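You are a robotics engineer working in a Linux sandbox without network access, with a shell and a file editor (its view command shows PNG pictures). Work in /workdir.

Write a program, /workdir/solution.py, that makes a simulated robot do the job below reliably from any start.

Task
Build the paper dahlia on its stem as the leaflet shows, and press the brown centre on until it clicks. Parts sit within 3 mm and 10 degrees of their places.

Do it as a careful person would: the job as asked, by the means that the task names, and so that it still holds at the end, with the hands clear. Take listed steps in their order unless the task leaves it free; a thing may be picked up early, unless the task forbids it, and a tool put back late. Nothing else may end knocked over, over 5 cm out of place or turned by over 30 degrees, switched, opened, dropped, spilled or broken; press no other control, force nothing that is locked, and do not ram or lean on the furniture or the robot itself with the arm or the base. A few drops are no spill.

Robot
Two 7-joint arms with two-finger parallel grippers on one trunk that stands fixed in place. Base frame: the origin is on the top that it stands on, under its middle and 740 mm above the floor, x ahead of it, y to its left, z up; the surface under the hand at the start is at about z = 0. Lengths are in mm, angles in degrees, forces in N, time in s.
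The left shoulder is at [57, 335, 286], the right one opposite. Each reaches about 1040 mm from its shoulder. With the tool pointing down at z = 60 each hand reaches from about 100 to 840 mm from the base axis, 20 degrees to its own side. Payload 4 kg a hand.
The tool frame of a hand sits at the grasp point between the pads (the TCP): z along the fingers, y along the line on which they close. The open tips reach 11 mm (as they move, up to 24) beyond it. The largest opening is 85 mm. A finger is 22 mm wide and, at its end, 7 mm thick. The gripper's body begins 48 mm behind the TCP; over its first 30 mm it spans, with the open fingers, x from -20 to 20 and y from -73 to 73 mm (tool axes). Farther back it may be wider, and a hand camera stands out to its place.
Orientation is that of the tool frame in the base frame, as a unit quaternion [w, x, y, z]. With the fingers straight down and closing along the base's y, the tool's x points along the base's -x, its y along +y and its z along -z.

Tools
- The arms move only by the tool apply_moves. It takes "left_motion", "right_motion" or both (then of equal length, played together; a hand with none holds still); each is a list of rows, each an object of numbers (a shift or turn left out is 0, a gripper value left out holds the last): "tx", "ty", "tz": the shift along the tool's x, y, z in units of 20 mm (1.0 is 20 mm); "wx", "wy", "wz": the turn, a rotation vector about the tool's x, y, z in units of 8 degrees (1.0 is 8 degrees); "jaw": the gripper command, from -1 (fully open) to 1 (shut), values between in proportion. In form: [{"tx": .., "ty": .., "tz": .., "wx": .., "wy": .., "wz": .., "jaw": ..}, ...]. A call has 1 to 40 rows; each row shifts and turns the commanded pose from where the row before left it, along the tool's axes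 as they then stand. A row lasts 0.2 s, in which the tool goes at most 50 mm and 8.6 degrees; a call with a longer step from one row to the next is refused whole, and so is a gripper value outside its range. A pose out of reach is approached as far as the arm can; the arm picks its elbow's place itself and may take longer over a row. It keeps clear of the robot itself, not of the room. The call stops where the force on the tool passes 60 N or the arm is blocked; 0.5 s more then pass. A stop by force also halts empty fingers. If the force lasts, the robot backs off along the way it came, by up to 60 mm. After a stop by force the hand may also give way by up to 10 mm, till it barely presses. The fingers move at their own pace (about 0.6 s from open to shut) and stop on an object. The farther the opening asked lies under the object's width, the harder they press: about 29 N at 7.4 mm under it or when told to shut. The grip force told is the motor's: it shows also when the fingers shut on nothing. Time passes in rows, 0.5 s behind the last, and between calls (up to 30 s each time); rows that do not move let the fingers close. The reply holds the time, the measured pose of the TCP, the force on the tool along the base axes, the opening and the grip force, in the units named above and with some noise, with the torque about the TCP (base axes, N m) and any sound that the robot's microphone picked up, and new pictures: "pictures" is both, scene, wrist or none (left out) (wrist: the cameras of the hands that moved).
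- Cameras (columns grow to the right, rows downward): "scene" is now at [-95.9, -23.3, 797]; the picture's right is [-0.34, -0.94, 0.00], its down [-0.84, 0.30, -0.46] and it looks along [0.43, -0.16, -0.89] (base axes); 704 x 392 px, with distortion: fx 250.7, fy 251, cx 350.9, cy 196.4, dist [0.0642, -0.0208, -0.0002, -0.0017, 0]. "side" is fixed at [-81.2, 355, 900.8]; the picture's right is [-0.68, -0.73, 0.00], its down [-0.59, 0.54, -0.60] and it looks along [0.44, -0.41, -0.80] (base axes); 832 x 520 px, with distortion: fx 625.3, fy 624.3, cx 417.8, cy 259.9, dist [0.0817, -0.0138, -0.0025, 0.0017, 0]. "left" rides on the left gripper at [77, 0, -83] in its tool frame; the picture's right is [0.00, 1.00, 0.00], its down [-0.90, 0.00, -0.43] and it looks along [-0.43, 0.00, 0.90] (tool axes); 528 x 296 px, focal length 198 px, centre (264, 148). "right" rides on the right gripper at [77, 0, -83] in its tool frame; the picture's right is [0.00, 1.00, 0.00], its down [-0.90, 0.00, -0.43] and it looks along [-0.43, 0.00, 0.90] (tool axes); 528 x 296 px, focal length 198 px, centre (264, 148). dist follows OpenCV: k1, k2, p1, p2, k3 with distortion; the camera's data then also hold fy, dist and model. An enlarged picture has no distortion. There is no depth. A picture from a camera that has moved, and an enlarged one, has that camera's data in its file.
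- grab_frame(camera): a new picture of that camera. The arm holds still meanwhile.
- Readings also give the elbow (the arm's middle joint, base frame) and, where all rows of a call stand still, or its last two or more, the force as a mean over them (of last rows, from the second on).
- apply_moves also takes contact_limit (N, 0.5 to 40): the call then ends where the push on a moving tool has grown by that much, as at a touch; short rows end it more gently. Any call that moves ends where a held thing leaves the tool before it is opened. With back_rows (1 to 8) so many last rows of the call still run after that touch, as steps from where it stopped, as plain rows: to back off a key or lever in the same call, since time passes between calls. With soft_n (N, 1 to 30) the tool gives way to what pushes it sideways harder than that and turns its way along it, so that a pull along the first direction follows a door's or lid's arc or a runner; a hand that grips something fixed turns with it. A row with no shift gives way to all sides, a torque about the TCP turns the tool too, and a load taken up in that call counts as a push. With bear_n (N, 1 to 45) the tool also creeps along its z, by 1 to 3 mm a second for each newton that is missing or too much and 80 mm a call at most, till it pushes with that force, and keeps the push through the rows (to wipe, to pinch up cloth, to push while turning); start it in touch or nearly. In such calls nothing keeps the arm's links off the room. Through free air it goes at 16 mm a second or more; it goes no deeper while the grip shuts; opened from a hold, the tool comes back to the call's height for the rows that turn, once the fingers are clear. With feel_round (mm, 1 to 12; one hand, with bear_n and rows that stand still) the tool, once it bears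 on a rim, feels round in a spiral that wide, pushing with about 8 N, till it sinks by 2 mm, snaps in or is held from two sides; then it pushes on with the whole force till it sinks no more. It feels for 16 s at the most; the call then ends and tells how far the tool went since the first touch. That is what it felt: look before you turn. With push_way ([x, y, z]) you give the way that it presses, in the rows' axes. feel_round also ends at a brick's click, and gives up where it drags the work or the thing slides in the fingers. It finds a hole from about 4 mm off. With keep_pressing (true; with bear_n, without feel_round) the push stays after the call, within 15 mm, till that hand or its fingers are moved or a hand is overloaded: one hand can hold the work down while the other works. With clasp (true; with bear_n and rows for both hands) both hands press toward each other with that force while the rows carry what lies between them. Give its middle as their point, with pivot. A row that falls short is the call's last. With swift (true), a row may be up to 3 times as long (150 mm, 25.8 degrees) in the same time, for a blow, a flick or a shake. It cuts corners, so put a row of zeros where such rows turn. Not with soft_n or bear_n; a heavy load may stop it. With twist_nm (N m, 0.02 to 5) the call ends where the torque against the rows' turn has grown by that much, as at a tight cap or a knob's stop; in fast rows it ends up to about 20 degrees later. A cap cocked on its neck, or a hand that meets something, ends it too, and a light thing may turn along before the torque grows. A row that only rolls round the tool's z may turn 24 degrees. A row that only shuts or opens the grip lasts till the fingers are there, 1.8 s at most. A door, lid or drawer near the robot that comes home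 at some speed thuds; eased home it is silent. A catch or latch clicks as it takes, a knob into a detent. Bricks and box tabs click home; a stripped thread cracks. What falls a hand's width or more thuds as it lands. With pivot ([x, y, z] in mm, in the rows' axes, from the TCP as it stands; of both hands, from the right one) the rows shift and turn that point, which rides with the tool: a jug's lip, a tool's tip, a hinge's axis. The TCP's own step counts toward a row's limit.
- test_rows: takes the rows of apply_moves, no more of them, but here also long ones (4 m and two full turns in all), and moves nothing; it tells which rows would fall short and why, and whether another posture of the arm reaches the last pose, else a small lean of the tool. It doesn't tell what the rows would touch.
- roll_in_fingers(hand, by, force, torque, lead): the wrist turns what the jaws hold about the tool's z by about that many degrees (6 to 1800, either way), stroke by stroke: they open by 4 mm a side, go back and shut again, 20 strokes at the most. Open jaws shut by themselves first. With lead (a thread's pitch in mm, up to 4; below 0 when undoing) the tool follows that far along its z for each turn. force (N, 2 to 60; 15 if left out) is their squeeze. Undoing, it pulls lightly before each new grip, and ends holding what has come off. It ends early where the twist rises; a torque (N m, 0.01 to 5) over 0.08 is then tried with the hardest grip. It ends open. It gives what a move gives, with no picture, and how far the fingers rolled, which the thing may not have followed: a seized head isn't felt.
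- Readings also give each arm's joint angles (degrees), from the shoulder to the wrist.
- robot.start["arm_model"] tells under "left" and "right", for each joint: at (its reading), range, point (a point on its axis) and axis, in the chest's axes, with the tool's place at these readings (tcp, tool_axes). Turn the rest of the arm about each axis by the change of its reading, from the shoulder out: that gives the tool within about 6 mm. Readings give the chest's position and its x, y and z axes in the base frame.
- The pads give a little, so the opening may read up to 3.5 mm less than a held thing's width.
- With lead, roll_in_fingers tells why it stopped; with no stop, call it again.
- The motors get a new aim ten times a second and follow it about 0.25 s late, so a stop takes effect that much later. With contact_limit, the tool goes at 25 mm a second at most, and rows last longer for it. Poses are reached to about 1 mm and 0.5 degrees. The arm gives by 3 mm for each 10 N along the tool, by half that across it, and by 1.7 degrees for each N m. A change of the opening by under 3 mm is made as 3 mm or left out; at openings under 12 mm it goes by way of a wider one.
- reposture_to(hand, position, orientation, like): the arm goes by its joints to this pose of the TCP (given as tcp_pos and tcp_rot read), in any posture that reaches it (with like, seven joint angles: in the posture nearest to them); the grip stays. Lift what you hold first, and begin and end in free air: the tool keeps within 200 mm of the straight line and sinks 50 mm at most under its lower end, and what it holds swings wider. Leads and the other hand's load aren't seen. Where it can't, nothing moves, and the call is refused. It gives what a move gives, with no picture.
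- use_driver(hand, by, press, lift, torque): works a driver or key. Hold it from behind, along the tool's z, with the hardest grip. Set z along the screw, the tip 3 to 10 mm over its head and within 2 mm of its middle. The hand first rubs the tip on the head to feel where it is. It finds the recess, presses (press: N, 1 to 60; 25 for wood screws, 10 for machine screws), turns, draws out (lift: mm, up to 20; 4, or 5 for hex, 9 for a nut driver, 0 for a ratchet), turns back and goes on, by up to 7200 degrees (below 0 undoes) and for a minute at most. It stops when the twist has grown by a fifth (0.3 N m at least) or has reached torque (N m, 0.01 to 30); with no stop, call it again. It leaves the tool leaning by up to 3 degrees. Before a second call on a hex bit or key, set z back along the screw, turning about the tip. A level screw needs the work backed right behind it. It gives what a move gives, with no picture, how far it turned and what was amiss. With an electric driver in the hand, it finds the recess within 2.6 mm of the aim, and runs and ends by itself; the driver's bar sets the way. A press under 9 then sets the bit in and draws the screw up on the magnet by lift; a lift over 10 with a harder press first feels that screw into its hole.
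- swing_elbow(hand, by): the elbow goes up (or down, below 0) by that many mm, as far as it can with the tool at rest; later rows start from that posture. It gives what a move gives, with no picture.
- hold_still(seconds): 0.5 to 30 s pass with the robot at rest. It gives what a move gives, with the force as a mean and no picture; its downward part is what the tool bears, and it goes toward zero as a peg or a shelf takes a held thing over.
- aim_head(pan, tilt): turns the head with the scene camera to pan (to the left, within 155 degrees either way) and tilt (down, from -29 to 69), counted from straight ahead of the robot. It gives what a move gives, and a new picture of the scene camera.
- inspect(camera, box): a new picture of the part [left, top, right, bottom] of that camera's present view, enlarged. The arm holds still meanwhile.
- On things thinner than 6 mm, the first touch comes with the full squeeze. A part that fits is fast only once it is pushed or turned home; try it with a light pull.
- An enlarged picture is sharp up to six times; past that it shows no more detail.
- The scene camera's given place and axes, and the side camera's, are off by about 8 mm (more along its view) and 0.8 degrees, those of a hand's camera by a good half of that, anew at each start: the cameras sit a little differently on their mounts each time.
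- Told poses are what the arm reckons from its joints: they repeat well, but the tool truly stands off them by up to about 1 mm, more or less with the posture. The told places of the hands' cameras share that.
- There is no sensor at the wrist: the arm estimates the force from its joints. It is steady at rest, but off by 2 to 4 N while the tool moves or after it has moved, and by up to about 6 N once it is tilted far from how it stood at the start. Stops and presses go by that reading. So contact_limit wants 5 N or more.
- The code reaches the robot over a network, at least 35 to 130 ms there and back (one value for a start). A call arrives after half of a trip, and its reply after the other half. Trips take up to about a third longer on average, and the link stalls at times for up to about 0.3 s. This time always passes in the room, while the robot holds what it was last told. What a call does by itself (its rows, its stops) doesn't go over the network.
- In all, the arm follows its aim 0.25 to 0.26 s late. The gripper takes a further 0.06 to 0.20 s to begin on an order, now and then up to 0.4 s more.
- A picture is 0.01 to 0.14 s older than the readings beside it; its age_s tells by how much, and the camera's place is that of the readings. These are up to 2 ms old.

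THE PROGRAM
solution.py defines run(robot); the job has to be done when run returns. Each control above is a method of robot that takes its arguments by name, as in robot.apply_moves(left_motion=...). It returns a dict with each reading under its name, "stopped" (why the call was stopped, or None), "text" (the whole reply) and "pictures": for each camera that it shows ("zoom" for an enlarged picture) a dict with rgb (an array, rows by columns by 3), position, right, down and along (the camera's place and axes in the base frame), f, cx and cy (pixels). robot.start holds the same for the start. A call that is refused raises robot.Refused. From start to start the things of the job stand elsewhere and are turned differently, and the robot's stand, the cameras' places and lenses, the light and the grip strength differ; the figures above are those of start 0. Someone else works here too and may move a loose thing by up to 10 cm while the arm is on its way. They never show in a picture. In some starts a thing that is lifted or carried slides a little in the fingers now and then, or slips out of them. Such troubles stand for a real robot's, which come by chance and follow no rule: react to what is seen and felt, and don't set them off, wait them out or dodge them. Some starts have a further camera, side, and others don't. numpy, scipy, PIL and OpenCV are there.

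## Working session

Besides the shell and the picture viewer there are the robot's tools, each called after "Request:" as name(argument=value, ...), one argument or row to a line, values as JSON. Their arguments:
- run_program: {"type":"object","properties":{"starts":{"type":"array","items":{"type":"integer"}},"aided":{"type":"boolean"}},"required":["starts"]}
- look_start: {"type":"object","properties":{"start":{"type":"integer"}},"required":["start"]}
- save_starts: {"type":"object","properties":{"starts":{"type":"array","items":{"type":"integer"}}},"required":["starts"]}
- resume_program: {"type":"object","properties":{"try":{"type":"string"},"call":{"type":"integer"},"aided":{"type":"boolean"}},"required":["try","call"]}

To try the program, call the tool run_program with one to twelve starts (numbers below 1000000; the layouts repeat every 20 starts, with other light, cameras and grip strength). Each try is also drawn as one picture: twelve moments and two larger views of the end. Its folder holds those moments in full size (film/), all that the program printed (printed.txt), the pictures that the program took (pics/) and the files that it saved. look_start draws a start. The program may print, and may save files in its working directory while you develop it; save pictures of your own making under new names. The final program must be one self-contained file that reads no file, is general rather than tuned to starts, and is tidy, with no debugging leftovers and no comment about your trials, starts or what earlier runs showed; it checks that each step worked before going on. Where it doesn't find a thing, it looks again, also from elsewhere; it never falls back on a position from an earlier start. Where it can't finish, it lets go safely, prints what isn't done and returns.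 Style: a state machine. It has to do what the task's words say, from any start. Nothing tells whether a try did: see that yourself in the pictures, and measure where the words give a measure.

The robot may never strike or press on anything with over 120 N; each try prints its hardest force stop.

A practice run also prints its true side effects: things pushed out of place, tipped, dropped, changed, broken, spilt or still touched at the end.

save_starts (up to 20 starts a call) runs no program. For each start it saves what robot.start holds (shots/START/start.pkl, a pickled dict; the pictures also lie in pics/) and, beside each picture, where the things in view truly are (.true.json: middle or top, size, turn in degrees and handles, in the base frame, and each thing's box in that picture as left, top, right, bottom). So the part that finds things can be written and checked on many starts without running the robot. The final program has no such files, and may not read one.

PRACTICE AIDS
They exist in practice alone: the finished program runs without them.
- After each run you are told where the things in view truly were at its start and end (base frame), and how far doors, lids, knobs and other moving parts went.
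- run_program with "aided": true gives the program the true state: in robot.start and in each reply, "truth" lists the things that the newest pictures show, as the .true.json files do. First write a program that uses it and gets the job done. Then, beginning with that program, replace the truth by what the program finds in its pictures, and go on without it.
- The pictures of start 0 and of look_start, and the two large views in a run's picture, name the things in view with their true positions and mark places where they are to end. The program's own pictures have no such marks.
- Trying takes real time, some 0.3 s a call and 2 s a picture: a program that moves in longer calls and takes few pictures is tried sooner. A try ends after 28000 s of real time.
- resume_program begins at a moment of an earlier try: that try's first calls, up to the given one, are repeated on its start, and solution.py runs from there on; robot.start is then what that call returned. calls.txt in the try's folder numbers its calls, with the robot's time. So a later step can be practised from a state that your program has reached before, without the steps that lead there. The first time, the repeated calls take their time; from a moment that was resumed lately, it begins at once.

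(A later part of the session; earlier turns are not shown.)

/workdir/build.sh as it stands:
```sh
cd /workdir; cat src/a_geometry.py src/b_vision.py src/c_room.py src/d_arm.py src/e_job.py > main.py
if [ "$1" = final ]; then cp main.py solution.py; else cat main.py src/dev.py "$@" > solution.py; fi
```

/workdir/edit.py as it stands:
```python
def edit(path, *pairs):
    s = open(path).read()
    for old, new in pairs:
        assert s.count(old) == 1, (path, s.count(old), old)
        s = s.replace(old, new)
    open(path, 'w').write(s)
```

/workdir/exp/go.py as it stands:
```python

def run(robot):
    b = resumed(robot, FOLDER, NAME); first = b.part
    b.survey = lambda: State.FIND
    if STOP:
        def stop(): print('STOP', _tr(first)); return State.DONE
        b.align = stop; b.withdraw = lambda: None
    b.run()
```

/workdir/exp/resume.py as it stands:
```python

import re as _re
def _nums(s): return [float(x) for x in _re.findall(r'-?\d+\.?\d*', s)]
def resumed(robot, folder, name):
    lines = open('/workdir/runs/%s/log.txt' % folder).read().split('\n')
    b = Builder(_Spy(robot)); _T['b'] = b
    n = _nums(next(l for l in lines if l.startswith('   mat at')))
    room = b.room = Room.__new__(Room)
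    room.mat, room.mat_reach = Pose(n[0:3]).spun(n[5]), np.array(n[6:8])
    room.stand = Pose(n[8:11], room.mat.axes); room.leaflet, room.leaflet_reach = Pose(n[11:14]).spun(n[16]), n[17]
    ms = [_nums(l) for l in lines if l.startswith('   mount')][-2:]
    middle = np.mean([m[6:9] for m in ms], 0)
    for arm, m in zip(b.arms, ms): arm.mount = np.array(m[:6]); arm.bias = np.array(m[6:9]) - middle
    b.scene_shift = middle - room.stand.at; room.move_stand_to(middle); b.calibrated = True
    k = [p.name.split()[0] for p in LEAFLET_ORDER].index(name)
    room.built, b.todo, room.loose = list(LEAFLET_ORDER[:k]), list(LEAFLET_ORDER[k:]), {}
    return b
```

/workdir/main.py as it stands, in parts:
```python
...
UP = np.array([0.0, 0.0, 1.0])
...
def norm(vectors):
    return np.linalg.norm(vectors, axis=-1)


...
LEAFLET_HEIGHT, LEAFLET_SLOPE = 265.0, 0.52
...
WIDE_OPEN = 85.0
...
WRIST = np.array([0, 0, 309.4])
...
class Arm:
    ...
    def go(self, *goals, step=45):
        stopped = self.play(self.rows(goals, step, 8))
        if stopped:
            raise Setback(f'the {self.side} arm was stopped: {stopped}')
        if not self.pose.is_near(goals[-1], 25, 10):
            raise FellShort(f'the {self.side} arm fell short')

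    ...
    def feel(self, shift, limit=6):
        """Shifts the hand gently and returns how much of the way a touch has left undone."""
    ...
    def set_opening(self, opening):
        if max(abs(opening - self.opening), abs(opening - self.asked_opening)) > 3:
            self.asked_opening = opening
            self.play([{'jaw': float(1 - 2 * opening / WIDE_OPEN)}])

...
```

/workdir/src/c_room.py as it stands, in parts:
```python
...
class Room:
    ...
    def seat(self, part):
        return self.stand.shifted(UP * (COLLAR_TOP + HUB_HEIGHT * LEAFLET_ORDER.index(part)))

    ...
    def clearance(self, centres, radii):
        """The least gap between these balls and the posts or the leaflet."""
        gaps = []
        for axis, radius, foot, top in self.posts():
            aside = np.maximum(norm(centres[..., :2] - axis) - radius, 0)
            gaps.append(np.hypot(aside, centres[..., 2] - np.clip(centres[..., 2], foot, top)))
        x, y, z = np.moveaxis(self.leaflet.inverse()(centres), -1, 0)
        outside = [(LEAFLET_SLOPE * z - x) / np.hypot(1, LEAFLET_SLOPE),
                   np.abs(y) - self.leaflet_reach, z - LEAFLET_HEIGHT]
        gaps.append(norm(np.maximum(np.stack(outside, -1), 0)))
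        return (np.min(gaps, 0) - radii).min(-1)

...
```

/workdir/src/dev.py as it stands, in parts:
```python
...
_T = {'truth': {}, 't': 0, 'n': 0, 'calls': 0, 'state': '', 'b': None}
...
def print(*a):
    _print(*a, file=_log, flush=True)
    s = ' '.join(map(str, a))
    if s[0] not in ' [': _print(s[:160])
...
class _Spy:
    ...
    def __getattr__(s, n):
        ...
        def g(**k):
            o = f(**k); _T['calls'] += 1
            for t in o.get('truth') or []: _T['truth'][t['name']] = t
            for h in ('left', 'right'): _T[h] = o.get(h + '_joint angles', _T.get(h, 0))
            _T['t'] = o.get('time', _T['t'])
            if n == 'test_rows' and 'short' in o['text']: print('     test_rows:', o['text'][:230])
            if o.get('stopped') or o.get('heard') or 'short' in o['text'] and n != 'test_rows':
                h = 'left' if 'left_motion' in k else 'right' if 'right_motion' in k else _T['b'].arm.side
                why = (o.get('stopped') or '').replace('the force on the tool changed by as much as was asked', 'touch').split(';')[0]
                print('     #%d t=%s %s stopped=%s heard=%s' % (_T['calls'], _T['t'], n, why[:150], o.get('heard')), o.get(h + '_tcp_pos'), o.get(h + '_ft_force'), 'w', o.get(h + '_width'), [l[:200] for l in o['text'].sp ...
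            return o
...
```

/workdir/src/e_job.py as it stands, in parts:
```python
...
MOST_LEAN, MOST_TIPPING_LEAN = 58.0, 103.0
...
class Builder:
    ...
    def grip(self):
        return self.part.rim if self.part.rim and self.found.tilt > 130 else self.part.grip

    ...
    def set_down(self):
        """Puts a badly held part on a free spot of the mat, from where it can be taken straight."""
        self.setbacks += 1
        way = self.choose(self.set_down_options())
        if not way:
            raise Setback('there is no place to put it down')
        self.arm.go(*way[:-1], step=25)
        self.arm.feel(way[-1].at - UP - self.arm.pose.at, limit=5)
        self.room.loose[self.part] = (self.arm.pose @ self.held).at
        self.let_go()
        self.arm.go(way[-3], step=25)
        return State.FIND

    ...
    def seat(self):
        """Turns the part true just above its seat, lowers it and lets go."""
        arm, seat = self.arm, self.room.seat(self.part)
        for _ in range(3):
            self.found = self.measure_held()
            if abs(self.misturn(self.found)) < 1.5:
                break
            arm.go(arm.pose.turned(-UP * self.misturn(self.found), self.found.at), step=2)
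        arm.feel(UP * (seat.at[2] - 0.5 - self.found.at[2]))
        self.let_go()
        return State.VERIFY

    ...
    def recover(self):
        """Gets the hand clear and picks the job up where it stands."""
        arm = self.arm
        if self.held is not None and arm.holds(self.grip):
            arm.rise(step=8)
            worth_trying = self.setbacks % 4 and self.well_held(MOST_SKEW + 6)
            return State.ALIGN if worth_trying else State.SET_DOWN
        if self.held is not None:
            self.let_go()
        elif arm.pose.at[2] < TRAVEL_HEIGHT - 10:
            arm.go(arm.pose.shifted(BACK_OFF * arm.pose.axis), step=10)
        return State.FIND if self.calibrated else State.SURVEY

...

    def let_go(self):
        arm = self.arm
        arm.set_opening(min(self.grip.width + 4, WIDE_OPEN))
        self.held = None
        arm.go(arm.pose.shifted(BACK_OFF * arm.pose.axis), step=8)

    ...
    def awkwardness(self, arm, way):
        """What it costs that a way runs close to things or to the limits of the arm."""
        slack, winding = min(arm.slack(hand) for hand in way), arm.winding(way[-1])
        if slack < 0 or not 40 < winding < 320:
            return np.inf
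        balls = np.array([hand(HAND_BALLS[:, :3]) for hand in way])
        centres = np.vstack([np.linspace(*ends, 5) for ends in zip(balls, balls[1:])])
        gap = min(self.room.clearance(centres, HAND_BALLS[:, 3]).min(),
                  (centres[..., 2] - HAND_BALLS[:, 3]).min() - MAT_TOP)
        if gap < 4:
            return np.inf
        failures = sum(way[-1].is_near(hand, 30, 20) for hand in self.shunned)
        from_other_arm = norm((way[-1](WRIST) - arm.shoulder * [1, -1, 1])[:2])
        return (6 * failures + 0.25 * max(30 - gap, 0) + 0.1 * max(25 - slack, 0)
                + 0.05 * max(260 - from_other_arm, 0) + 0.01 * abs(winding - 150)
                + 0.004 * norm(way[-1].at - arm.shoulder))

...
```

View /workdir/pics/sv.png

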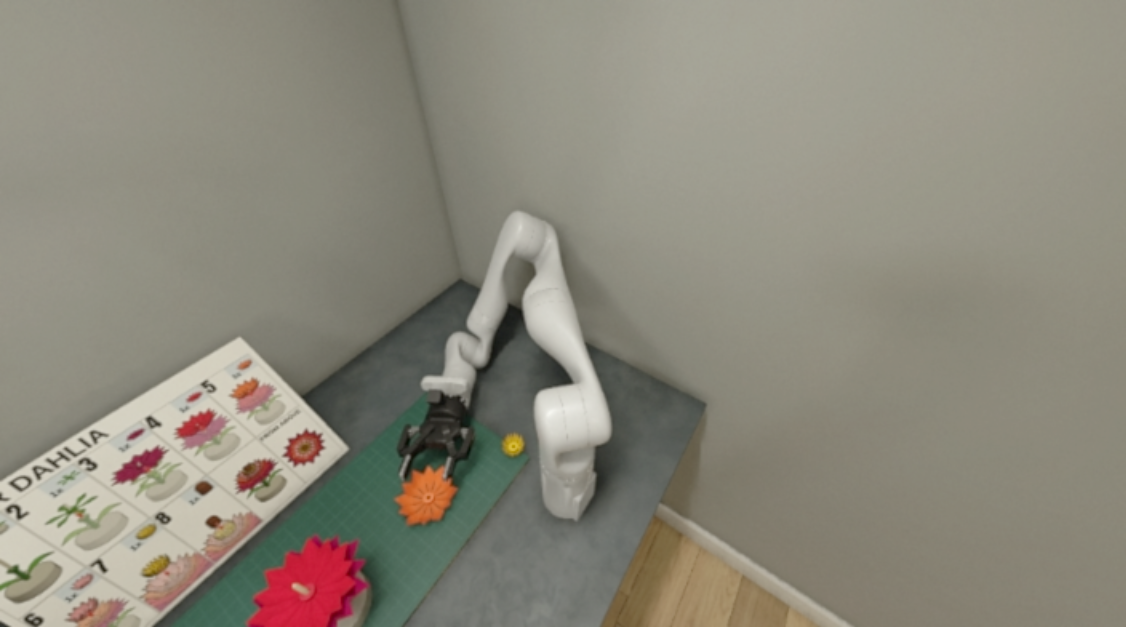

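```bash
cd /workdir && python3 - <<'EOF'
from edit import edit
edit('src/e_job.py',
 ("""        self.let_go()
        self.arm.go(way[-3], step=25)
""", """        self.let_go(self.grip.opened)
        self.arm.go(*way[-3::-1], step=25)
"""),
 ("""        arm.feel(UP * (seat.at[2] - 0.5 - self.found.at[2]))
        self.let_go()
""", """        arm.feel(UP * (seat.at[2] - 0.5 - self.found.at[2]))
        self.let_go(self.grip.width + 4)
"""),
 ("""        if self.held is not None:
            self.let_go()
""", """        if self.held is not None:
            self.let_go(self.grip.width + 4)
"""),
 ("""    def let_go(self):
        arm = self.arm
        arm.set_opening(min(self.grip.width + 4, WIDE_OPEN))
""", """    def let_go(self, opening):
        arm = self.arm
        arm.set_opening(opening)
"""),
 ("""        if slack < 0 or not 40 < winding < 320:
            return np.inf
""", """        elbow_goes_wide = way[-1].tilt > MOST_LEAN and abs(way[-1](WRIST)[1]) > 230
        if slack < 0 or not 40 < winding < 320 or elbow_goes_wide:
            return np.inf
"""))
edit('src/c_room.py',
 ('''"""The least gap between these balls and the posts or the leaflet."""''',
  '''"""The least gap between these balls and the posts, the leaflet or the wall behind it."""'''),
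 ("""        gaps.append(norm(np.maximum(np.stack(outside, -1), 0)))
""", """        gaps += [norm(np.maximum(np.stack(outside, -1), 0)), LEAFLET_SLOPE * LEAFLET_HEIGHT - x]
"""))
EOF
echo "FOLDER, NAME, STOP, MOST_SETBACKS = '022_start122', 'medium', 1, 5" > exp/p.py
python3 - <<'EOF'
from edit import edit
edit('/workdir/src/dev.py', ("""            _T['t'] = o.get('time', _T['t'])
""", """            _T['t'] = o.get('time', _T['t'])
            for h in ('left', 'right'):
                e = o.get(h + '_elbow')
                if e is not None and (abs(e[1]) > 520 or e[2] < 200): print('     #%d ELBOW' % _T['calls'], h, e)
"""))
EOF
sh build.sh exp/p.py exp/resume.py exp/go.py
```

```text
(no output)
```

Request:
resume_program(
  try="022_start122",
  call=316,
  aided=true,
)

```text
start 122: the program ran to its end; ended at 495 s after 69 calls; force stops 1, the hardest at 60 N; side effects: dahlia ring is still touched; picture: runs/028_start122/film.png
truly, at the start (base frame, mm): calyx middle [197.0, -232.0, 14.0], turned 94.0 degrees; largest petal ring middle [365.0, 202.0, 16.0], turned -90.0 degrees; large petal ring middle [372.0, -187.0, 20.0], turned -90.0 degrees; medium petal ring middle [200.0, 331.0, 24.0], turned 16.0 degrees; small petal ring middle [220.0, 175.0, 25.0], turned -90.0 degrees; stamen ring middle [200.0, -340.0, 21.0], turned -95.0 degrees; flower centre middle [447.0, 329.0, 23.0], turned -56.0 degrees; dahlia leaflet middle [584.0, 60.0, 133.0], turned -90.0 degrees; dahlia stem stand middle [265.0, 25.0, 86.0], turned -90.0 degrees; dahlia project board middle [310.0, 25.0, 5.0], turned -90.0 degrees
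truly, at the end (base frame, mm): largest petal ring middle [262.0, 23.0, 110.0], turned -140.0 degrees; large petal ring middle [265.0, 22.0, 125.0], turned -88.0 degrees; medium petal ring middle [414.0, 128.0, 215.0], turned 17.0 degrees; small petal ring middle [220.0, 178.0, 25.0], turned -81.0 degrees; stamen ring middle [200.0, -340.0, 21.0], turned -95.0 degrees; flower centre middle [447.0, 329.0, 23.0], turned -56.0 degrees; dahlia leaflet middle [584.0, 60.0, 133.0], turned -90.0 degrees; dahlia project board middle [310.0, 25.0, 5.0], turned -90.0 degrees; dahlia stem stand middle [265.0, 25.0, 86.0], turned -90.0 degrees
STOP  TRUE c[414.0, 128.0, 215.0] yaw 17.0 tilt 1 z[199.0, 230.0]
The dahlia is built and its centre has clicked on.
```

```bash
cd /workdir && cut -c1-200 runs/028_start122/log.txt | sed -n '/set_down/,/\[examine/p'; grep -c ELBOW runs/028_start122/log.txt; echo "FOLDER, NAME, STOP, MOST_SETBACKS = '022_start136', 'largest', 1, 5" > exp/p.py; sh build.sh exp/p.py exp/resume.py exp/go.py
```

```text
[set_down] medium petal ring #33 t=434.0 right
   choose right at[402.9 161.9 101.7] lean[94.3 16.6] yaw -80.0 wind 106 slack 231  0.2s
     #36 ELBOW right [456.1, -432.9, 187.0]
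   feel [  0.9  -0.1 -45.7] left 0.5 [402.6 162.  101.2]
     #37 ELBOW right [456.1, -432.9, 187.0]
[find] medium petal ring #39 t=455.3 right
   joints [[-71, 17, -63, 75, 15, 97, 121], [0, 10, 33, 77, -6, 95, 143]]
[examine] medium petal ring #42 t=461.1 right
2
```

Request:
resume_program(
  try="022_start136",
  call=207,
  aided=true,
)

```text
start 136: the program ran to its end; ended at 423 s after 109 calls; force stops 0; side effects: dahlia ring is still touched; picture: runs/029_start136/film.png
truly, at the start (base frame, mm): calyx middle [225.0, 15.0, 14.0], turned -5.0 degrees; largest petal ring middle [415.0, 52.0, 16.0], turned -90.0 degrees; large petal ring middle [422.0, -337.0, 20.0], turned -90.0 degrees; medium petal ring middle [294.0, 262.0, 19.0], turned 176.0 degrees; small petal ring middle [425.0, 233.0, 25.0], turned -95.0 degrees; stamen ring middle [282.0, -478.0, 21.0], turned 75.0 degrees; flower centre middle [264.0, 107.0, 23.0], turned 156.0 degrees; dahlia leaflet middle [628.0, -109.0, 133.0], turned -92.0 degrees; dahlia stem stand middle [315.0, -125.0, 86.0], turned -90.0 degrees; dahlia project board middle [360.0, -125.0, 5.0], turned -90.0 degrees
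truly, at the end (base frame, mm): calyx middle [315.0, -125.0, 99.0], turned -35.0 degrees; largest petal ring middle [414.0, 28.0, 207.0], turned 70.0 degrees; large petal ring middle [422.0, -337.0, 20.0], turned -90.0 degrees; medium petal ring middle [294.0, 262.0, 19.0], turned 176.0 degrees; small petal ring middle [425.0, 233.0, 25.0], turned -95.0 degrees; stamen ring middle [282.0, -478.0, 21.0], turned 75.0 degrees; flower centre middle [264.0, 107.0, 23.0], turned 156.0 degrees; dahlia stem stand middle [315.0, -125.0, 86.0], turned -90.0 degrees; dahlia project board middle [360.0, -125.0, 5.0], turned -90.0 degrees; dahlia leaflet middle [628.0, -109.0, 133.0], turned -92.0 degrees
largest petal ring, lift: the right arm was stopped: stopped in row 4 (right hand): the held thing left the tool; the commanded pose is now the measured one
STOP  TRUE c[414.0, 28.0, 207.0] yaw 70.0 tilt 0 z[201.0, 214.0]
The dahlia is built and its centre has clicked on.
```

```bash
cd /workdir && cut -c1-220 runs/028_start122/log.txt; echo; cut -c1-220 runs/029_start136/log.txt
```

```text
[find] medium petal ring #0 t=0 left
   joints [[-71, 17, -63, 75, 15, 97, 121], [0, 9, 34, 77, -5, 96, 143]]
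[examine] medium petal ring #3 t=398.0 left
   choose right at[246.7 154.7 230. ] lean[0. 0.] yaw -121.2 wind 190 slack 141  0.0s
   d001 0.93 at[246.1 146.6  50.1] lean[-141.1  -90.4] yaw 173.8   TRUE c[244.0, 149.0, 35.0] yaw 12.0 tilt 167 z[5.0, 65.0]
[grasp] medium petal ring #10 t=408.3 right
   choose right at[236.8 189.8  48.9] lean[10.4  6.7] yaw -78.5 wind 144 slack 204 skew 180 0.0s
   d002 0.71 at[246.2 145.9  49.2] lean[-145.2  -82.5] yaw 167.3   TRUE c[244.0, 149.0, 35.0] yaw 12.0 tilt 167 z[5.0, 65.0]
   feel [ -4.    7.4 -35.9] left 0.6 [238.1 187.6  57. ]
   feel [-0.9  1.6 -7.8] left 0.0 [236.2 188.4  48.3]
   closed asked 59.0 width 62.0 force 9.5
[lift] medium petal ring #28 t=429.6 right
   d003 0.79 at[243.  171.  230.2] lean[-139.6  -93. ] yaw 175.9 | rel at[43.2  0.3  9.7] lean[ 73.3 163.5] yaw 162.3 w 62.0  TRUE c[240.0, 174.0, 216.0] yaw 12.0 tilt 167 z[186.0, 247.0]
   d004 0.79 at[243.  171.  230.1] lean[-139.9  -92.6] yaw 175.6 | rel at[43.2  0.3  9.7] lean[ 70.3 164.9] yaw 164.4 w 62.0  TRUE c[240.0, 174.0, 216.0] yaw 12.0 tilt 167 z[186.0, 247.0]
[set_down] medium petal ring #33 t=434.0 right
   choose right at[402.9 161.9 101.7] lean[94.3 16.6] yaw -80.0 wind 106 slack 231  0.2s
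     #36 ELBOW right [456.1, -432.9, 187.0]
   feel [  0.9  -0.1 -45.7] left 0.5 [402.6 162.  101.2]
     #37 ELBOW right [456.1, -432.9, 187.0]
[find] medium petal ring #39 t=455.3 right
   joints [[-71, 17, -63, 75, 15, 97, 121], [0, 10, 33, 77, -6, 95, 143]]
[examine] medium petal ring #42 t=461.1 right
   choose left at[428.3 135.3 230. ] lean[0. 0.] yaw -138.3 wind 250 slack 232  0.0s
   d005 1.00 at[413.9 127.9   8. ] lean[0.1 0.3] yaw 18.6   TRUE c[414.0, 128.0, 24.0] yaw 19.0 tilt 0 z[9.0, 39.0]
[grasp] medium petal ring #49 t=469.6 left
   choose left at[414.1 127.8  36.6] lean[0.1 0.3] yaw 123.6 wind 154 slack 167 skew 0 0.0s
   d006 1.00 at[414.  127.8   9.4] lean[-0.1 -0.3] yaw 18.6   TRUE c[414.0, 128.0, 24.0] yaw 19.0 tilt 0 z[9.0, 39.0]
   feel [  0.3   0.  -37.3] left -1.4 [413.8 127.9  44.6]
   feel [ 0. -0. -8.] left 1.6 [414.4 127.9  39.4]
     #63 t=489.5 apply_moves stopped=stopped in row 1 (left hand): the force on the tool passed its limit at 60 N (the readings are from after the stop) heard=None [414.1, 127.0, 39.7] [-0.3, -0.2, -1.0] w 19.2 []
   closed asked 11.4 width 19.2 force 24.8
[lift] medium petal ring #64 t=490.6 left
   d007 0.98 at[413.7 128.  199.7] lean[ 0.4 -0.5] yaw 17.4 | rel at[  0.7   0.4 -30.4] lean[-0.4 -0.5] yaw -105.8 w 19.2  TRUE c[414.0, 128.0, 215.0] yaw 17.0 tilt 1 z[199.0, 230.0]
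STOP  TRUE c[414.0, 128.0, 215.0] yaw 17.0 tilt 1 z[199.0, 230.0]
The dahlia is built and its centre has clicked on.

[find] largest petal ring #0 t=0 left
   joints [[-39, 10, -16, 75, 3, 95, 134], [-72, 19, -66, 74, 18, 98, 119]]
[examine] largest petal ring #3 t=268.1 left
   choose right at[421.8   8.9 230. ] lean[0. 0.] yaw -146.7 wind 190 slack 162  0.0s
   d001 1.00 at[424.5  10.9  21.2] lean[-69.  165.9] yaw 124.1   TRUE c[425.0, 13.0, 16.0] yaw 50.0 tilt 180 z[9.0, 22.0]
[grasp] largest petal ring #10 t=278.1 right
   choose right at[439.6  69.   22.6] lean[ 0.1 -0.3] yaw -104.7 wind 151 slack 167 skew 180 0.0s
   d002 0.97 at[424.2  10.8  21.7] lean[ 52.  172.2] yaw 45.4   TRUE c[425.0, 13.0, 16.0] yaw 50.0 tilt 180 z[9.0, 22.0]
   feel [  0.1  -0.3 -37. ] left 0.7 [438.6  69.1  31.6]
   feel [ 0. -0. -8.] left 0.3 [439.7  68.9  22.9]
   closed asked 73.0 width 75.7 force 20.5
[lift] largest petal ring #27 t=299.6 right
     #30 t=303.0 apply_moves stopped=stopped in row 4 (right hand): the held thing left the tool heard=None [439.9, 69.2, 172.2] [0.3, -0.4, 1.9] w 73.3 []
largest petal ring, lift: the right arm was stopped: stopped in row 4 (right hand): the held thing left the tool; the commanded pose is now the measured one
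[recover] largest petal ring #30 t=303.0 right
[find] largest petal ring #32 t=306.0 right
   joints [[-39, 10, -16, 75, 3, 95, 134], [-63, 14, -49, 75, 10, 96, 126]]
[examine] largest petal ring #37 t=312.3 right
   choose right at[427.7  42.1 230. ] lean[0. 0.] yaw -124.5 wind 170 slack 138  0.0s
   d003 0.99 at[434.3  42.3  20.9] lean[-94.8 152.7] yaw -115.8   TRUE c[435.0, 45.0, 16.0] yaw 51.0 tilt 180 z[9.0, 22.0]
[grasp] largest petal ring #45 t=322.5 right
   choose left at[447.1 -16.3  22. ] lean[ 0.1 -0.2] yaw 102.3 wind 144 slack 197 skew 180 0.0s
   d004 0.96 at[433.1  43.5  21.4] lean[178.3  24.2] yaw 16.1   TRUE c[435.0, 45.0, 16.0] yaw 51.0 tilt 180 z[9.0, 22.0]
   feel [  0.3   0.2 -37.1] left -1.0 [445.8 -14.8  29.7]
   feel [ 0. -0. -8.] left -0.5 [445.7 -15.6  22.4]
   closed asked 73.0 width 75.3 force 19.9
[lift] largest petal ring #65 t=352.2 left
   d005 0.94 at[431.9  45.2 225.8] lean[168.2 -62.4] yaw -40.1 | rel at[61.9  0.7 -3.8] lean[ -55.1 -170.8] yaw -112.8 w 75.7  TRUE c[434.0, 45.0, 220.0] yaw 51.0 tilt 179 z[212.0, 229.0]
[set_down] largest petal ring #70 t=357.2 left
     test_rows: left hand would fall short: row 7, 8, 9, 10 (row 7: joint 6, 7 at its end (1 is at the shoulder); short by 108.0 mm and 0.0 degrees; another posture of the arm reaches the last pose)
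     test_rows: left hand would fall short: row 7, 8, 9, 10 (row 7: joint 6, 7 at its end (1 is at the shoulder); short by 147.0 mm and 1.0 degrees; another posture of the arm reaches the last pose)
     test_rows: left hand would fall short: row 7, 8, 9 (row 7: the arm would meet the robot's body; short by 28.0 mm and 0.0 degrees; another posture of the arm reaches the last pose)
     test_rows: left hand would fall short: row 7, 8, 9, 10 (row 7: joint 6, 7 at its end (1 is at the shoulder); short by 97.0 mm and 0.0 degrees; another posture of the arm reaches the last pose)
     test_rows: left hand would fall short: row 8 (row 8: the arm would meet the robot's body; short by 25.0 mm and 0.0 degrees; another posture of the arm reaches the last pose)
     test_rows: left hand would fall short: row 7, 8, 9 (row 7: joint 6, 7 at its end (1 is at the shoulder); short by 46.0 mm and 0.0 degrees; another posture of the arm reaches the last pose)
   choose left at[461.1  43.6 150.5] lean[ 32.3 -88.8] yaw -160.0 wind 274 slack 191  0.1s
   feel [  1.    0.3 -45.9] left 0.2 [462.   43.3 149.8]
[find] largest petal ring #82 t=381.4 left
   joints [[-24, 9, 4, 76, 0, 95, 137], [-48, 11, -28, 75, 5, 96, 132]]
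[examine] largest petal ring #85 t=386.5 left
   choose right at[422.   20.2 230. ] lean[0. 0.] yaw -145.8 wind 190 slack 155  0.0s
   d006 0.98 at[415.   25.1   8.4] lean[-0.2 -0.2] yaw -32.9   TRUE c[415.0, 28.0, 16.0] yaw 70.0 tilt 0 z[9.0, 22.0]
[grasp] largest petal ring #92 t=395.6 right
   choose left at[414.9  25.1  36.3] lean[-0.2 -0.2] yaw 102.1 wind 143 slack 224 skew 0 0.0s
   d007 0.99 at[413.9  26.2   9.1] lean[-0.3 -0.2] yaw -32.9   TRUE c[415.0, 28.0, 16.0] yaw 70.0 tilt 0 z[9.0, 22.0]
   feel [  0.4   0.1 -37.2] left -0.9 [414.   26.4  44.2]
   feel [ 0. -0. -8.] left 0.6 [414.2  25.9  37.9]
   closed asked 11.4 width 19.1 force 36.0
[lift] largest petal ring #104 t=418.9 left
   d008 0.99 at[412.4  26.3 200.5] lean[-0.3 -0.1] yaw -32.4 | rel at[  1.3   0.8 -29.2] lean[ 0.  -0.3] yaw -134.4 w 19.1  TRUE c[414.0, 28.0, 207.0] yaw 70.0 tilt 0 z[201.0, 214.0]
STOP  TRUE c[414.0, 28.0, 207.0] yaw 70.0 tilt 0 z[201.0, 214.0]
The dahlia is built and its centre has clicked on.
```

```bash
cd /workdir && grep -B4 -A2 "passed its limit" runs/*/log.txt | cut -c1-250
```

```text
runs/019_start82/log.txt-   choose right at[ 373.  -185.4   36.7] lean[-0.1 -0.1] yaw -122.1 wind 148 slack 102 skew 0 0.0s
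runs/019_start82/log.txt-   d021 0.99 at[ 372.8 -185.8    8.9] lean[ 0.1 -0. ] yaw 12.8   TRUE c[372.0, -187.0, 20.0] yaw -90.0 tilt 0 z[9.0, 31.0]
runs/019_start82/log.txt-   feel [ -0.1  -0.1 -37.3] left -0.5 [ 372.8 -185.2   44.7]
runs/019_start82/log.txt-   feel [ 0.  0. -8.] left 0.9 [ 372.8 -185.    38.6]
runs/019_start82/log.txt:     #247 t=318.6 apply_moves stopped=stopped in row 1 (right hand): the force on the tool passed its limit at 60 N (the readings are from after the stop) heard=None [372.7, -185.3, 38.4] [0.4, 1.3, 0.4] w 19.2 []
runs/019_start82/log.txt-[lift] large petal ring #248 t=319.5 right
runs/019_start82/log.txt-   d022 1.00 at[ 372.7 -186.6  200.7] lean[ 1.  -0.7] yaw 11.7 | rel at[  0.8   0.6 -29.5] lean[-0.1  0.8] yaw 133.7 w 19.2  TRUE c[372.0, -188.0, 212.0] yaw -91.0 tilt 1 z[199.0, 224.0]
--
runs/028_start122/log.txt-   choose left at[414.1 127.8  36.6] lean[0.1 0.3] yaw 123.6 wind 154 slack 167 skew 0 0.0s
runs/028_start122/log.txt-   d006 1.00 at[414.  127.8   9.4] lean[-0.1 -0.3] yaw 18.6   TRUE c[414.0, 128.0, 24.0] yaw 19.0 tilt 0 z[9.0, 39.0]
runs/028_start122/log.txt-   feel [  0.3   0.  -37.3] left -1.4 [413.8 127.9  44.6]
runs/028_start122/log.txt-   feel [ 0. -0. -8.] left 1.6 [414.4 127.9  39.4]
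runs/028_start122/log.txt:     #63 t=489.5 apply_moves stopped=stopped in row 1 (left hand): the force on the tool passed its limit at 60 N (the readings are from after the stop) heard=None [414.1, 127.0, 39.7] [-0.3, -0.2, -1.0] w 19.2 []
runs/028_start122/log.txt-   closed asked 11.4 width 19.2 force 24.8
runs/028_start122/log.txt-[lift] medium petal ring #64 t=490.6 left
```

```bash
cd /workdir && echo "FOLDER, NAME, STOP, MOST_SETBACKS = '022_start127', 'calyx', 1, 6" > exp/p.py; sh build.sh exp/p.py exp/resume.py exp/go.py
```

```text
(no output)
```

Request:
resume_program(
  try="022_start127",
  call=153,
  aided=true,
)

```text
start 127: the program ran to its end; ended at 295 s after 69 calls; force stops 0; side effects: dahlia calyx is still touched; picture: runs/030_start127/film.png
truly, at the start (base frame, mm): calyx middle [275.0, -206.0, 14.0], turned -164.0 degrees; largest petal ring middle [415.0, 152.0, 16.0], turned -90.0 degrees; large petal ring middle [422.0, -237.0, 20.0], turned -90.0 degrees; medium petal ring middle [241.0, 344.0, 24.0], turned 127.0 degrees; small petal ring middle [229.0, 179.0, 25.0], turned 144.0 degrees; stamen ring middle [225.0, -371.0, 21.0], turned -105.0 degrees; flower centre middle [449.0, 274.0, 23.0], turned -54.0 degrees; dahlia stem stand middle [315.0, -25.0, 86.0], turned -90.0 degrees; dahlia leaflet middle [629.0, -10.0, 133.0], turned -91.0 degrees; dahlia project board middle [360.0, -25.0, 5.0], turned -90.0 degrees
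truly, at the end (base frame, mm): calyx middle [240.0, -227.0, 208.0], turned -36.0 degrees; largest petal ring middle [415.0, 152.0, 16.0], turned -90.0 degrees; large petal ring middle [422.0, -237.0, 20.0], turned -90.0 degrees; medium petal ring middle [241.0, 344.0, 24.0], turned 127.0 degrees; small petal ring middle [229.0, 179.0, 25.0], turned 144.0 degrees; stamen ring middle [225.0, -371.0, 21.0], turned -105.0 degrees; flower centre middle [449.0, 274.0, 23.0], turned -54.0 degrees; dahlia stem stand middle [315.0, -25.0, 86.0], turned -90.0 degrees; dahlia project board middle [360.0, -25.0, 5.0], turned -90.0 degrees
STOP  TRUE c[240.0, -227.0, 208.0] yaw -36.0 tilt 0 z[202.0, 213.0]
The dahlia is built and its centre has clicked on.
```

```bash
cd /workdir && cut -c1-200 runs/030_start127/log.txt | grep -v test_rows
```

```text
[find] calyx #0 t=0 left
   joints [[-16, 9, 13, 77, -2, 95, 139], [-44, 11, -22, 75, 4, 96, 133]]
[examine] calyx #3 t=192.4 left
   choose left at[ 195.8 -121.2  230. ] lean[0. 0.] yaw 76.9 wind 150 slack 184  0.0s
   d001 1.00 at[ 193.4 -122.2   12.4] lean[  7.3 172.4] yaw -176.1   TRUE c[196.0, -122.0, 7.0] yaw 51.0 tilt 173 z[-7.0, 22.0]
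[grasp] calyx #10 t=202.8 left
   choose left at[ 226.5 -150.1   28.8] lean[15.2 12.3] yaw 142.2 wind 210 slack 111 skew 155 0.0s
   d002 0.86 at[ 193.3 -121.9   12.4] lean[ -1.  172.3] yaw -170.2   TRUE c[196.0, -122.0, 7.0] yaw 51.0 tilt 173 z[-7.0, 22.0]
   feel [ -7.4   9.6 -34.7] left 0.3 [ 228.1 -152.2   36.6]
   feel [-1.6  2.1 -7.5] left -0.1 [ 225.8 -150.3   28.6]
   closed asked 57.0 width 58.3 force 4.3
[lift] calyx #22 t=220.6 left
   d003 0.80 at[ 192.9 -119.7  212.1] lean[ 20.2 172. ] yaw 179.4 | rel at[ 37.2  -1.7 -31.4] lean[  -7.9 -154.9] yaw -32.4 w 58.3  TRUE c[196.0, -120.0, 208.0] yaw 48.0 tilt 173 z[194.0, 222.0]
   d004 0.79 at[ 192.9 -119.7  212.1] lean[ 20.4 171.9] yaw 179.3 | rel at[ 37.2  -1.7 -31.4] lean[  -7.7 -154.8] yaw -32.3 w 58.3  TRUE c[196.0, -120.0, 208.0] yaw 48.0 tilt 173 z[194.0, 222.0]
[set_down] calyx #27 t=224.8 left
   choose left at[ 245.2 -237.1   99.7] lean[-49.6  59.1] yaw 40.0 wind 82 slack 147  0.1s
   feel [ -0.1   0.6 -45. ] left 1.2 [ 245.7 -237.1   99.9]
[find] calyx #33 t=249.9 left
   joints [[-26, 9, 1, 76, 0, 95, 137], [-44, 11, -22, 75, 4, 96, 133]]
[examine] calyx #36 t=256.0 left
   choose left at[ 244.  -228.9  230. ] lean[0. 0.] yaw 78.3 wind 150 slack 78  0.0s
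   d005 0.98 at[ 240.5 -228.     8.1] lean[-0.3 -0.5] yaw -156.1   TRUE c[242.0, -228.0, 14.0] yaw -36.0 tilt 0 z[9.0, 19.0]
[grasp] calyx #44 t=266.8 left
   choose left at[ 240.2 -227.9   36.1] lean[-0.3 -0.5] yaw 83.9 wind 156 slack 131 skew 0 0.0s
   d006 1.00 at[ 240.2 -227.6    8.8] lean[ 0.1 -0.1] yaw -156.1   TRUE c[242.0, -228.0, 14.0] yaw -36.0 tilt 0 z[9.0, 19.0]
   feel [  0.3  -0.2 -37.2] left -0.5 [ 240.  -227.1   44.2]
   feel [ 0.  0. -8.] left -0.2 [ 240.  -227.5   36.7]
   closed asked 10.8 width 19.1 force 37.7
[lift] calyx #64 t=290.3 left
   d007 0.95 at[ 237.8 -227.3  201.9] lean[-0.2 -0.1] yaw -156.4 | rel at[  0.3   1.4 -28.5] lean[-0.2  0.1] yaw 119.5 w 19.1  TRUE c[240.0, -227.0, 208.0] yaw -36.0 tilt 0 z[202.0, 213.0]
STOP  TRUE c[240.0, -227.0, 208.0] yaw -36.0 tilt 0 z[202.0, 213.0]
The dahlia is built and its centre has clicked on.
```

```bash
cd /workdir && for r in 019_start82 019_start83; do echo == $r; grep -n -A12 "DROP medium" runs/$r/log.txt | grep -v test_rows | cut -c1-200 | head -14; done; echo; grep -n -A25 "DROP brown" runs/022_start134/log.txt | grep -v test_rows | cut -c1-200 | tail -32
```

```text
== 019_start82
111:DROP medium petal ring at [-24.3 110.8 221.3] from stem
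112-medium petal ring, align: the right arm was stopped: dropped
113-[recover] medium petal ring #311 t=402.4 right
114-[find] medium petal ring #313 t=405.2 right
115-[examine] medium petal ring #316 t=410.7 right
116-   choose right at[249.  125.1 230. ] lean[0. 0.] yaw -122.7 wind 190 slack 165  0.0s
117-   d032 0.65 at[237.1 129.   25.5] lean[38.6  0.6] yaw 94.5   TRUE c[237.0, 120.0, 38.0] yaw 5.0 tilt 38 z[-8.0, 83.0]
118-[grasp] medium petal ring #324 t=423.0 right
119-   choose: none
120-medium petal ring, grasp: no hand can get at it
121-[recover] medium petal ring #324 t=423.0 right
122-[find] medium petal ring #324 t=423.0 right
123-[examine] medium petal ring #327 t=429.9 right
== 019_start83
88:DROP medium petal ring at [-32.3 111.1 221.1] from stem
89-medium petal ring, align: the right arm was stopped: dropped
90-[recover] medium petal ring #253 t=323.9 right
91-[find] medium petal ring #255 t=326.8 right
92-[examine] medium petal ring #258 t=331.9 right
93-   choose right at[300.7  17.2 230. ] lean[0. 0.] yaw -114.7 wind 170 slack 226  0.0s
94-   d028 0.60 at[283.2  30.3  27.8] lean[43.9  3.3] yaw 32.1   TRUE c[283.0, 19.0, 40.0] yaw 53.0 tilt 44 z[-24.0, 103.0]
95-[examine] medium petal ring #266 t=343.4 right
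96-   choose right at[315.4 -74.9 254. ] lean[0. 0.] yaw -104.8 wind 150 slack 208  0.0s
97-   d029 0.38 at[275.4  34.4  85.3] lean[ 58.8 -26.8] yaw 2.0   TRUE c[283.0, 19.0, 40.0] yaw 53.0 tilt 44 z[-24.0, 103.0]
98-[examine] medium petal ring #273 t=352.7 right
99-   choose right at[277.7 -15.6 230. ] lean[0. 0.] yaw -94.6 wind 150 slack 212  0.0s
100-   d030 0.73 at[282.9  30.1  28.5] lean[42.1  5.5] yaw 2.1   TRUE c[283.0, 19.0, 40.0] yaw 53.0 tilt 44 z[-24.0, 103.0]

325:DROP brown centre at [ 32.9  74.6 222.1] r=79
326-brown centre, align: dropped
327-[recover] brown centre #795 t=1057.9 left
328-[find] brown centre #797 t=1060.9 left
329-[examine] brown centre #800 t=1064.5 left
330-   choose left at[ 69.1 194.8 230. ] lean[0. 0.] yaw 64.9 wind 150 slack 38  0.0s
331-   d118 0.82 at[ 73.6 207.1  10.8] lean[88.5 -0.3] yaw 2.2   TRUE c[74.0, 192.0, 12.0] yaw 0.0 tilt 90 z[-4.0, 29.0]
332-[grasp] brown centre #808 t=1074.5 left
333-   choose: none
334-[drag] brown centre #808 t=1074.5 left
335-     #809 t=1079.0 apply_moves stopped= heard=None [115.9, 238.0, 257.1] [-2.2, -1.6, -0.6] w 85.1 ["left hand out of reach, approached as far as the arm can: row 2 (row 2: the arm would meet the 
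336-brown centre, drag: the left arm fell short
337-[recover] brown centre #809 t=1079.0 left
338-[find] brown centre #809 t=1079.0 left
339-     #810 t=1079.8 apply_moves stopped= heard=None [116.0, 237.8, 257.2] [-2.0, -1.5, -0.5] w 85.1 ["left hand out of reach, approached as far as the arm can: row 1 (row 1: the arm would meet the 
340-brown centre, find: the left arm fell short
341-[recover] brown centre #810 t=1079.8 left
342-[find] brown centre #810 t=1079.8 left
343-     #811 t=1080.6 apply_moves stopped= heard=None [116.0, 237.8, 257.2] [-2.1, -1.5, -0.5] w 85.1 ["left hand out of reach, approached as far as the arm can: row 1 (row 1: the arm would meet the 
344-brown centre, find: the left arm fell short
345-[recover] brown centre #811 t=1080.6 left
346-[find] brown centre #811 t=1080.6 left
347-     #812 t=1081.3 apply_moves stopped= heard=None [116.0, 237.8, 257.2] [-2.0, -1.5, -0.5] w 85.1 ["left hand out of reach, approached as far as the arm can: row 1 (row 1: the arm would meet the 
348-brown centre, find: the left arm fell short
349-[recover] brown centre #812 t=1081.3 left
350-[find] brown centre #812 t=1081.3 left
```

```bash
cd /workdir && echo "FOLDER, NAME, STOP, MOST_SETBACKS = '019_start82', 'medium', 1, 6" > exp/p.py; sh build.sh exp/p.py exp/resume.py exp/go.py
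```

```text
(no output)
```

Request:
resume_program(
  try="019_start82",
  call=313,
  aided=true,
)

```text
start 82: the program ran to its end; ended at 572 s after 108 calls; force stops 1, the hardest at 60 N; side effects: dahlia ring is still touched; picture: runs/031_start82/film.png
truly, at the start (base frame, mm): calyx middle [197.0, -232.0, 14.0], turned 94.0 degrees; largest petal ring middle [365.0, 202.0, 16.0], turned -90.0 degrees; large petal ring middle [372.0, -187.0, 20.0], turned -90.0 degrees; medium petal ring middle [200.0, 331.0, 24.0], turned 16.0 degrees; small petal ring middle [220.0, 175.0, 25.0], turned -90.0 degrees; stamen ring middle [200.0, -340.0, 21.0], turned -95.0 degrees; flower centre middle [447.0, 329.0, 23.0], turned -56.0 degrees; dahlia leaflet middle [584.0, 60.0, 133.0], turned -90.0 degrees; dahlia stem stand middle [265.0, 25.0, 86.0], turned -90.0 degrees; dahlia project board middle [310.0, 25.0, 5.0], turned -90.0 degrees
truly, at the end (base frame, mm): calyx middle [265.0, 24.0, 99.0], turned 90.0 degrees; largest petal ring middle [262.0, 25.0, 110.0], turned 167.0 degrees; large petal ring middle [268.0, 25.0, 125.0], turned 12.0 degrees; medium petal ring middle [262.0, -179.0, 214.0], turned -35.0 degrees; small petal ring middle [219.0, 195.0, 25.0], turned -86.0 degrees; stamen ring middle [200.0, -340.0, 21.0], turned -95.0 degrees; flower centre middle [447.0, 329.0, 23.0], turned -56.0 degrees; dahlia stem stand middle [265.0, 25.0, 86.0], turned -90.0 degrees; dahlia project board middle [310.0, 25.0, 5.0], turned -90.0 degrees; dahlia leaflet middle [584.0, 60.0, 133.0], turned -90.0 degrees
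STOP  TRUE c[262.0, -179.0, 214.0] yaw -35.0 tilt 0 z[199.0, 230.0]
The dahlia is built and its centre has clicked on.
```

```bash
cd /workdir && cut -c1-200 runs/031_start82/log.txt | grep -v test_rows;  echo "FOLDER, NAME, STOP, MOST_SETBACKS = '022_start134', 'brown', 1, 6" > exp/p.py; sh build.sh exp/p.py exp/resume.py exp/go.py
```

```text
[find] medium petal ring #0 t=0 left
   joints [[-45, 11, -24, 75, 4, 96, 132], [10, 11, 47, 77, -8, 96, 145]]
[examine] medium petal ring #3 t=410.5 left
   choose right at[245.  124.8 230. ] lean[0. 0.] yaw -122.2 wind 190 slack 166  0.0s
   d001 0.61 at[237.1 128.3  23.4] lean[34.2  1.6] yaw 5.3   TRUE c[237.0, 120.0, 38.0] yaw 5.0 tilt 38 z[-8.0, 83.0]
[examine] medium petal ring #11 t=422.7 right
   choose left at[265.2  25.2 244. ] lean[0. 0.] yaw 93.9 wind 150 slack 207  0.0s
   choose right at[228.  119.5 230. ] lean[0. 0.] yaw -100.6 wind 170 slack 176  0.0s
   d002 0.83 at[237.2 128.8  25.1] lean[37.8  1.8] yaw 5.4   TRUE c[237.0, 120.0, 38.0] yaw 5.0 tilt 38 z[-8.0, 83.0]
[grasp] medium petal ring #27 t=450.1 right
   choose: none
[drag] medium petal ring #27 t=450.1 right
   choose right at[284.7 165.1  50.6] lean[-25.6  -7.1] yaw -60.0 wind 133 slack 61  0.1s
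   feel [  4.9 -19.3 -39.9] left 1.3 [216.5 126.3  51.6]
   feel [69.3 40.   0. ] left 0.3 [286.6 164.2  51.9]
[find] medium petal ring #33 t=471.9 right
   joints [[-26, 9, 1, 76, 0, 95, 137], [17, 12, 57, 77, -10, 96, 148]]
[examine] medium petal ring #38 t=479.4 right
   choose right at[274.9 142.5 230. ] lean[0. 0.] yaw -124.5 wind 190 slack 141  0.0s
   d003 0.99 at[261.3 132.5  14.2] lean[10.8  9.7] yaw 73.1   TRUE c[263.0, 130.0, 29.0] yaw 14.0 tilt 15 z[-4.0, 61.0]
[grasp] medium petal ring #46 t=490.6 right
   choose right at[266.3 129.   42.9] lean[-9.3 10.4] yaw -91.1 wind 154 slack 143 skew 20 0.2s
   d004 0.91 at[261.3 132.5  14.7] lean[11.2  9.8] yaw 73.0   TRUE c[263.0, 130.0, 29.0] yaw 14.0 tilt 15 z[-4.0, 61.0]
   feel [ -6.6  -5.7 -35.6] left 0.4 [267.3 129.5  51.7]
   feel [-1.5 -1.2 -7.8] left 0.5 [266.5 128.6  43.8]
   closed asked 10.8 width 18.8 force 31.2
[lift] medium petal ring #65 t=513.5 right
   d005 0.80 at[259.7 175.8 199.1] lean[23.6  6.9] yaw 75.6 | rel at[-10.    0.8 -30. ] lean[ 2.2 32.4] yaw 169.7 w 18.8  TRUE c[261.0, 170.0, 212.0] yaw 16.0 tilt 24 z[177.0, 248.0]
[set_down] medium petal ring #70 t=518.1 right
   choose right at[ 267.6 -176.1   40. ] lean[-20.8  24.8] yaw -140.0 wind 178 slack 178  0.3s
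     #73 t=528.8 apply_moves stopped=stopped in row 23 (right hand): touch heard=None [268.0, -175.2, 40.5] [0.6, -0.7, -0.1] w 18.8 []
   feel [ -0.1   0.1 -45.1] left 1.5 [ 268.  -175.2   40.5]
[find] medium petal ring #76 t=533.8 right
   joints [[-26, 9, 1, 76, 0, 95, 137], [1, 10, 34, 76, -5, 96, 143]]
[examine] medium petal ring #79 t=538.3 right
   choose left at[ 268.9 -189.7  230. ] lean[0. 0.] yaw 82.0 wind 150 slack 104  0.0s
   d006 1.00 at[ 261.8 -178.9    8. ] lean[ 0.1 -0.1] yaw 30.2   TRUE c[262.0, -180.0, 24.0] yaw -30.0 tilt 0 z[9.0, 39.0]
[grasp] medium petal ring #86 t=547.4 left
   choose left at[ 261.7 -178.9   36.7] lean[ 0.1 -0.1] yaw 75.2 wind 144 slack 167 skew 0 0.0s
   d007 0.99 at[ 262.  -178.7    8.7] lean[-0.2  0. ] yaw 30.2   TRUE c[262.0, -180.0, 24.0] yaw -30.0 tilt 0 z[9.0, 39.0]
   feel [  0.3  -0.3 -37. ] left 0.7 [ 261.9 -177.9   46. ]
   feel [-0. -0. -8.] left 2.0 [ 262.  -178.2   39.4]
   closed asked 11.4 width 19.2 force 32.3
[lift] medium petal ring #103 t=567.7 left
   d008 0.96 at[ 261.7 -178.3  199.2] lean[-0.6 -0.3] yaw 25.2 | rel at[  0.8   0.7 -30.4] lean[-0.4 -0.1] yaw -49.7 w 18.8  TRUE c[262.0, -179.0, 214.0] yaw -35.0 tilt 0 z[199.0, 230.0]
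STOP  TRUE c[262.0, -179.0, 214.0] yaw -35.0 tilt 0 z[199.0, 230.0]
The dahlia is built and its centre has clicked on.
```

Request:
resume_program(
  try="022_start134",
  call=797,
  aided=true,
)

```text
start 134: the program ran to its end; ended at 1261 s after 126 calls; force stops 0; side effects: dahlia centre is still touched; picture: runs/032_start134/film.png
truly, at the start (base frame, mm): calyx middle [250.0, -138.0, 14.0], turned 36.0 degrees; largest petal ring middle [415.0, 202.0, 16.0], turned -90.0 degrees; large petal ring middle [422.0, -187.0, 20.0], turned -90.0 degrees; medium petal ring middle [231.0, 337.0, 24.0], turned 71.0 degrees; small petal ring middle [230.0, 174.0, 25.0], turned 1.0 degrees; stamen ring middle [262.0, -282.0, 21.0], turned -88.0 degrees; flower centre middle [454.0, 323.0, 23.0], turned 21.0 degrees; dahlia leaflet middle [636.0, -34.0, 133.0], turned -91.0 degrees; dahlia stem stand middle [315.0, 25.0, 86.0], turned -90.0 degrees; dahlia project board middle [360.0, 25.0, 5.0], turned -90.0 degrees
truly, at the end (base frame, mm): calyx middle [314.0, 25.0, 99.0], turned 91.0 degrees; largest petal ring middle [312.0, 25.0, 110.0], turned 169.0 degrees; large petal ring middle [314.0, 22.0, 125.0], turned -88.0 degrees; medium petal ring middle [314.0, 25.0, 139.0], turned -88.0 degrees; small petal ring middle [314.0, 25.0, 150.0], turned 30.0 degrees; stamen ring middle [314.0, 25.0, 156.0], turned -124.0 degrees; flower centre middle [259.0, 257.0, 206.0], turned 27.0 degrees; dahlia stem stand middle [315.0, 25.0, 86.0], turned -90.0 degrees; dahlia project board middle [360.0, 25.0, 5.0], turned -90.0 degrees
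brown centre, drag: the left arm fell short
STOP  TRUE c[259.0, 257.0, 206.0] yaw 27.0 tilt 0 z[192.0, 219.0]
The dahlia is built and its centre has clicked on.
```

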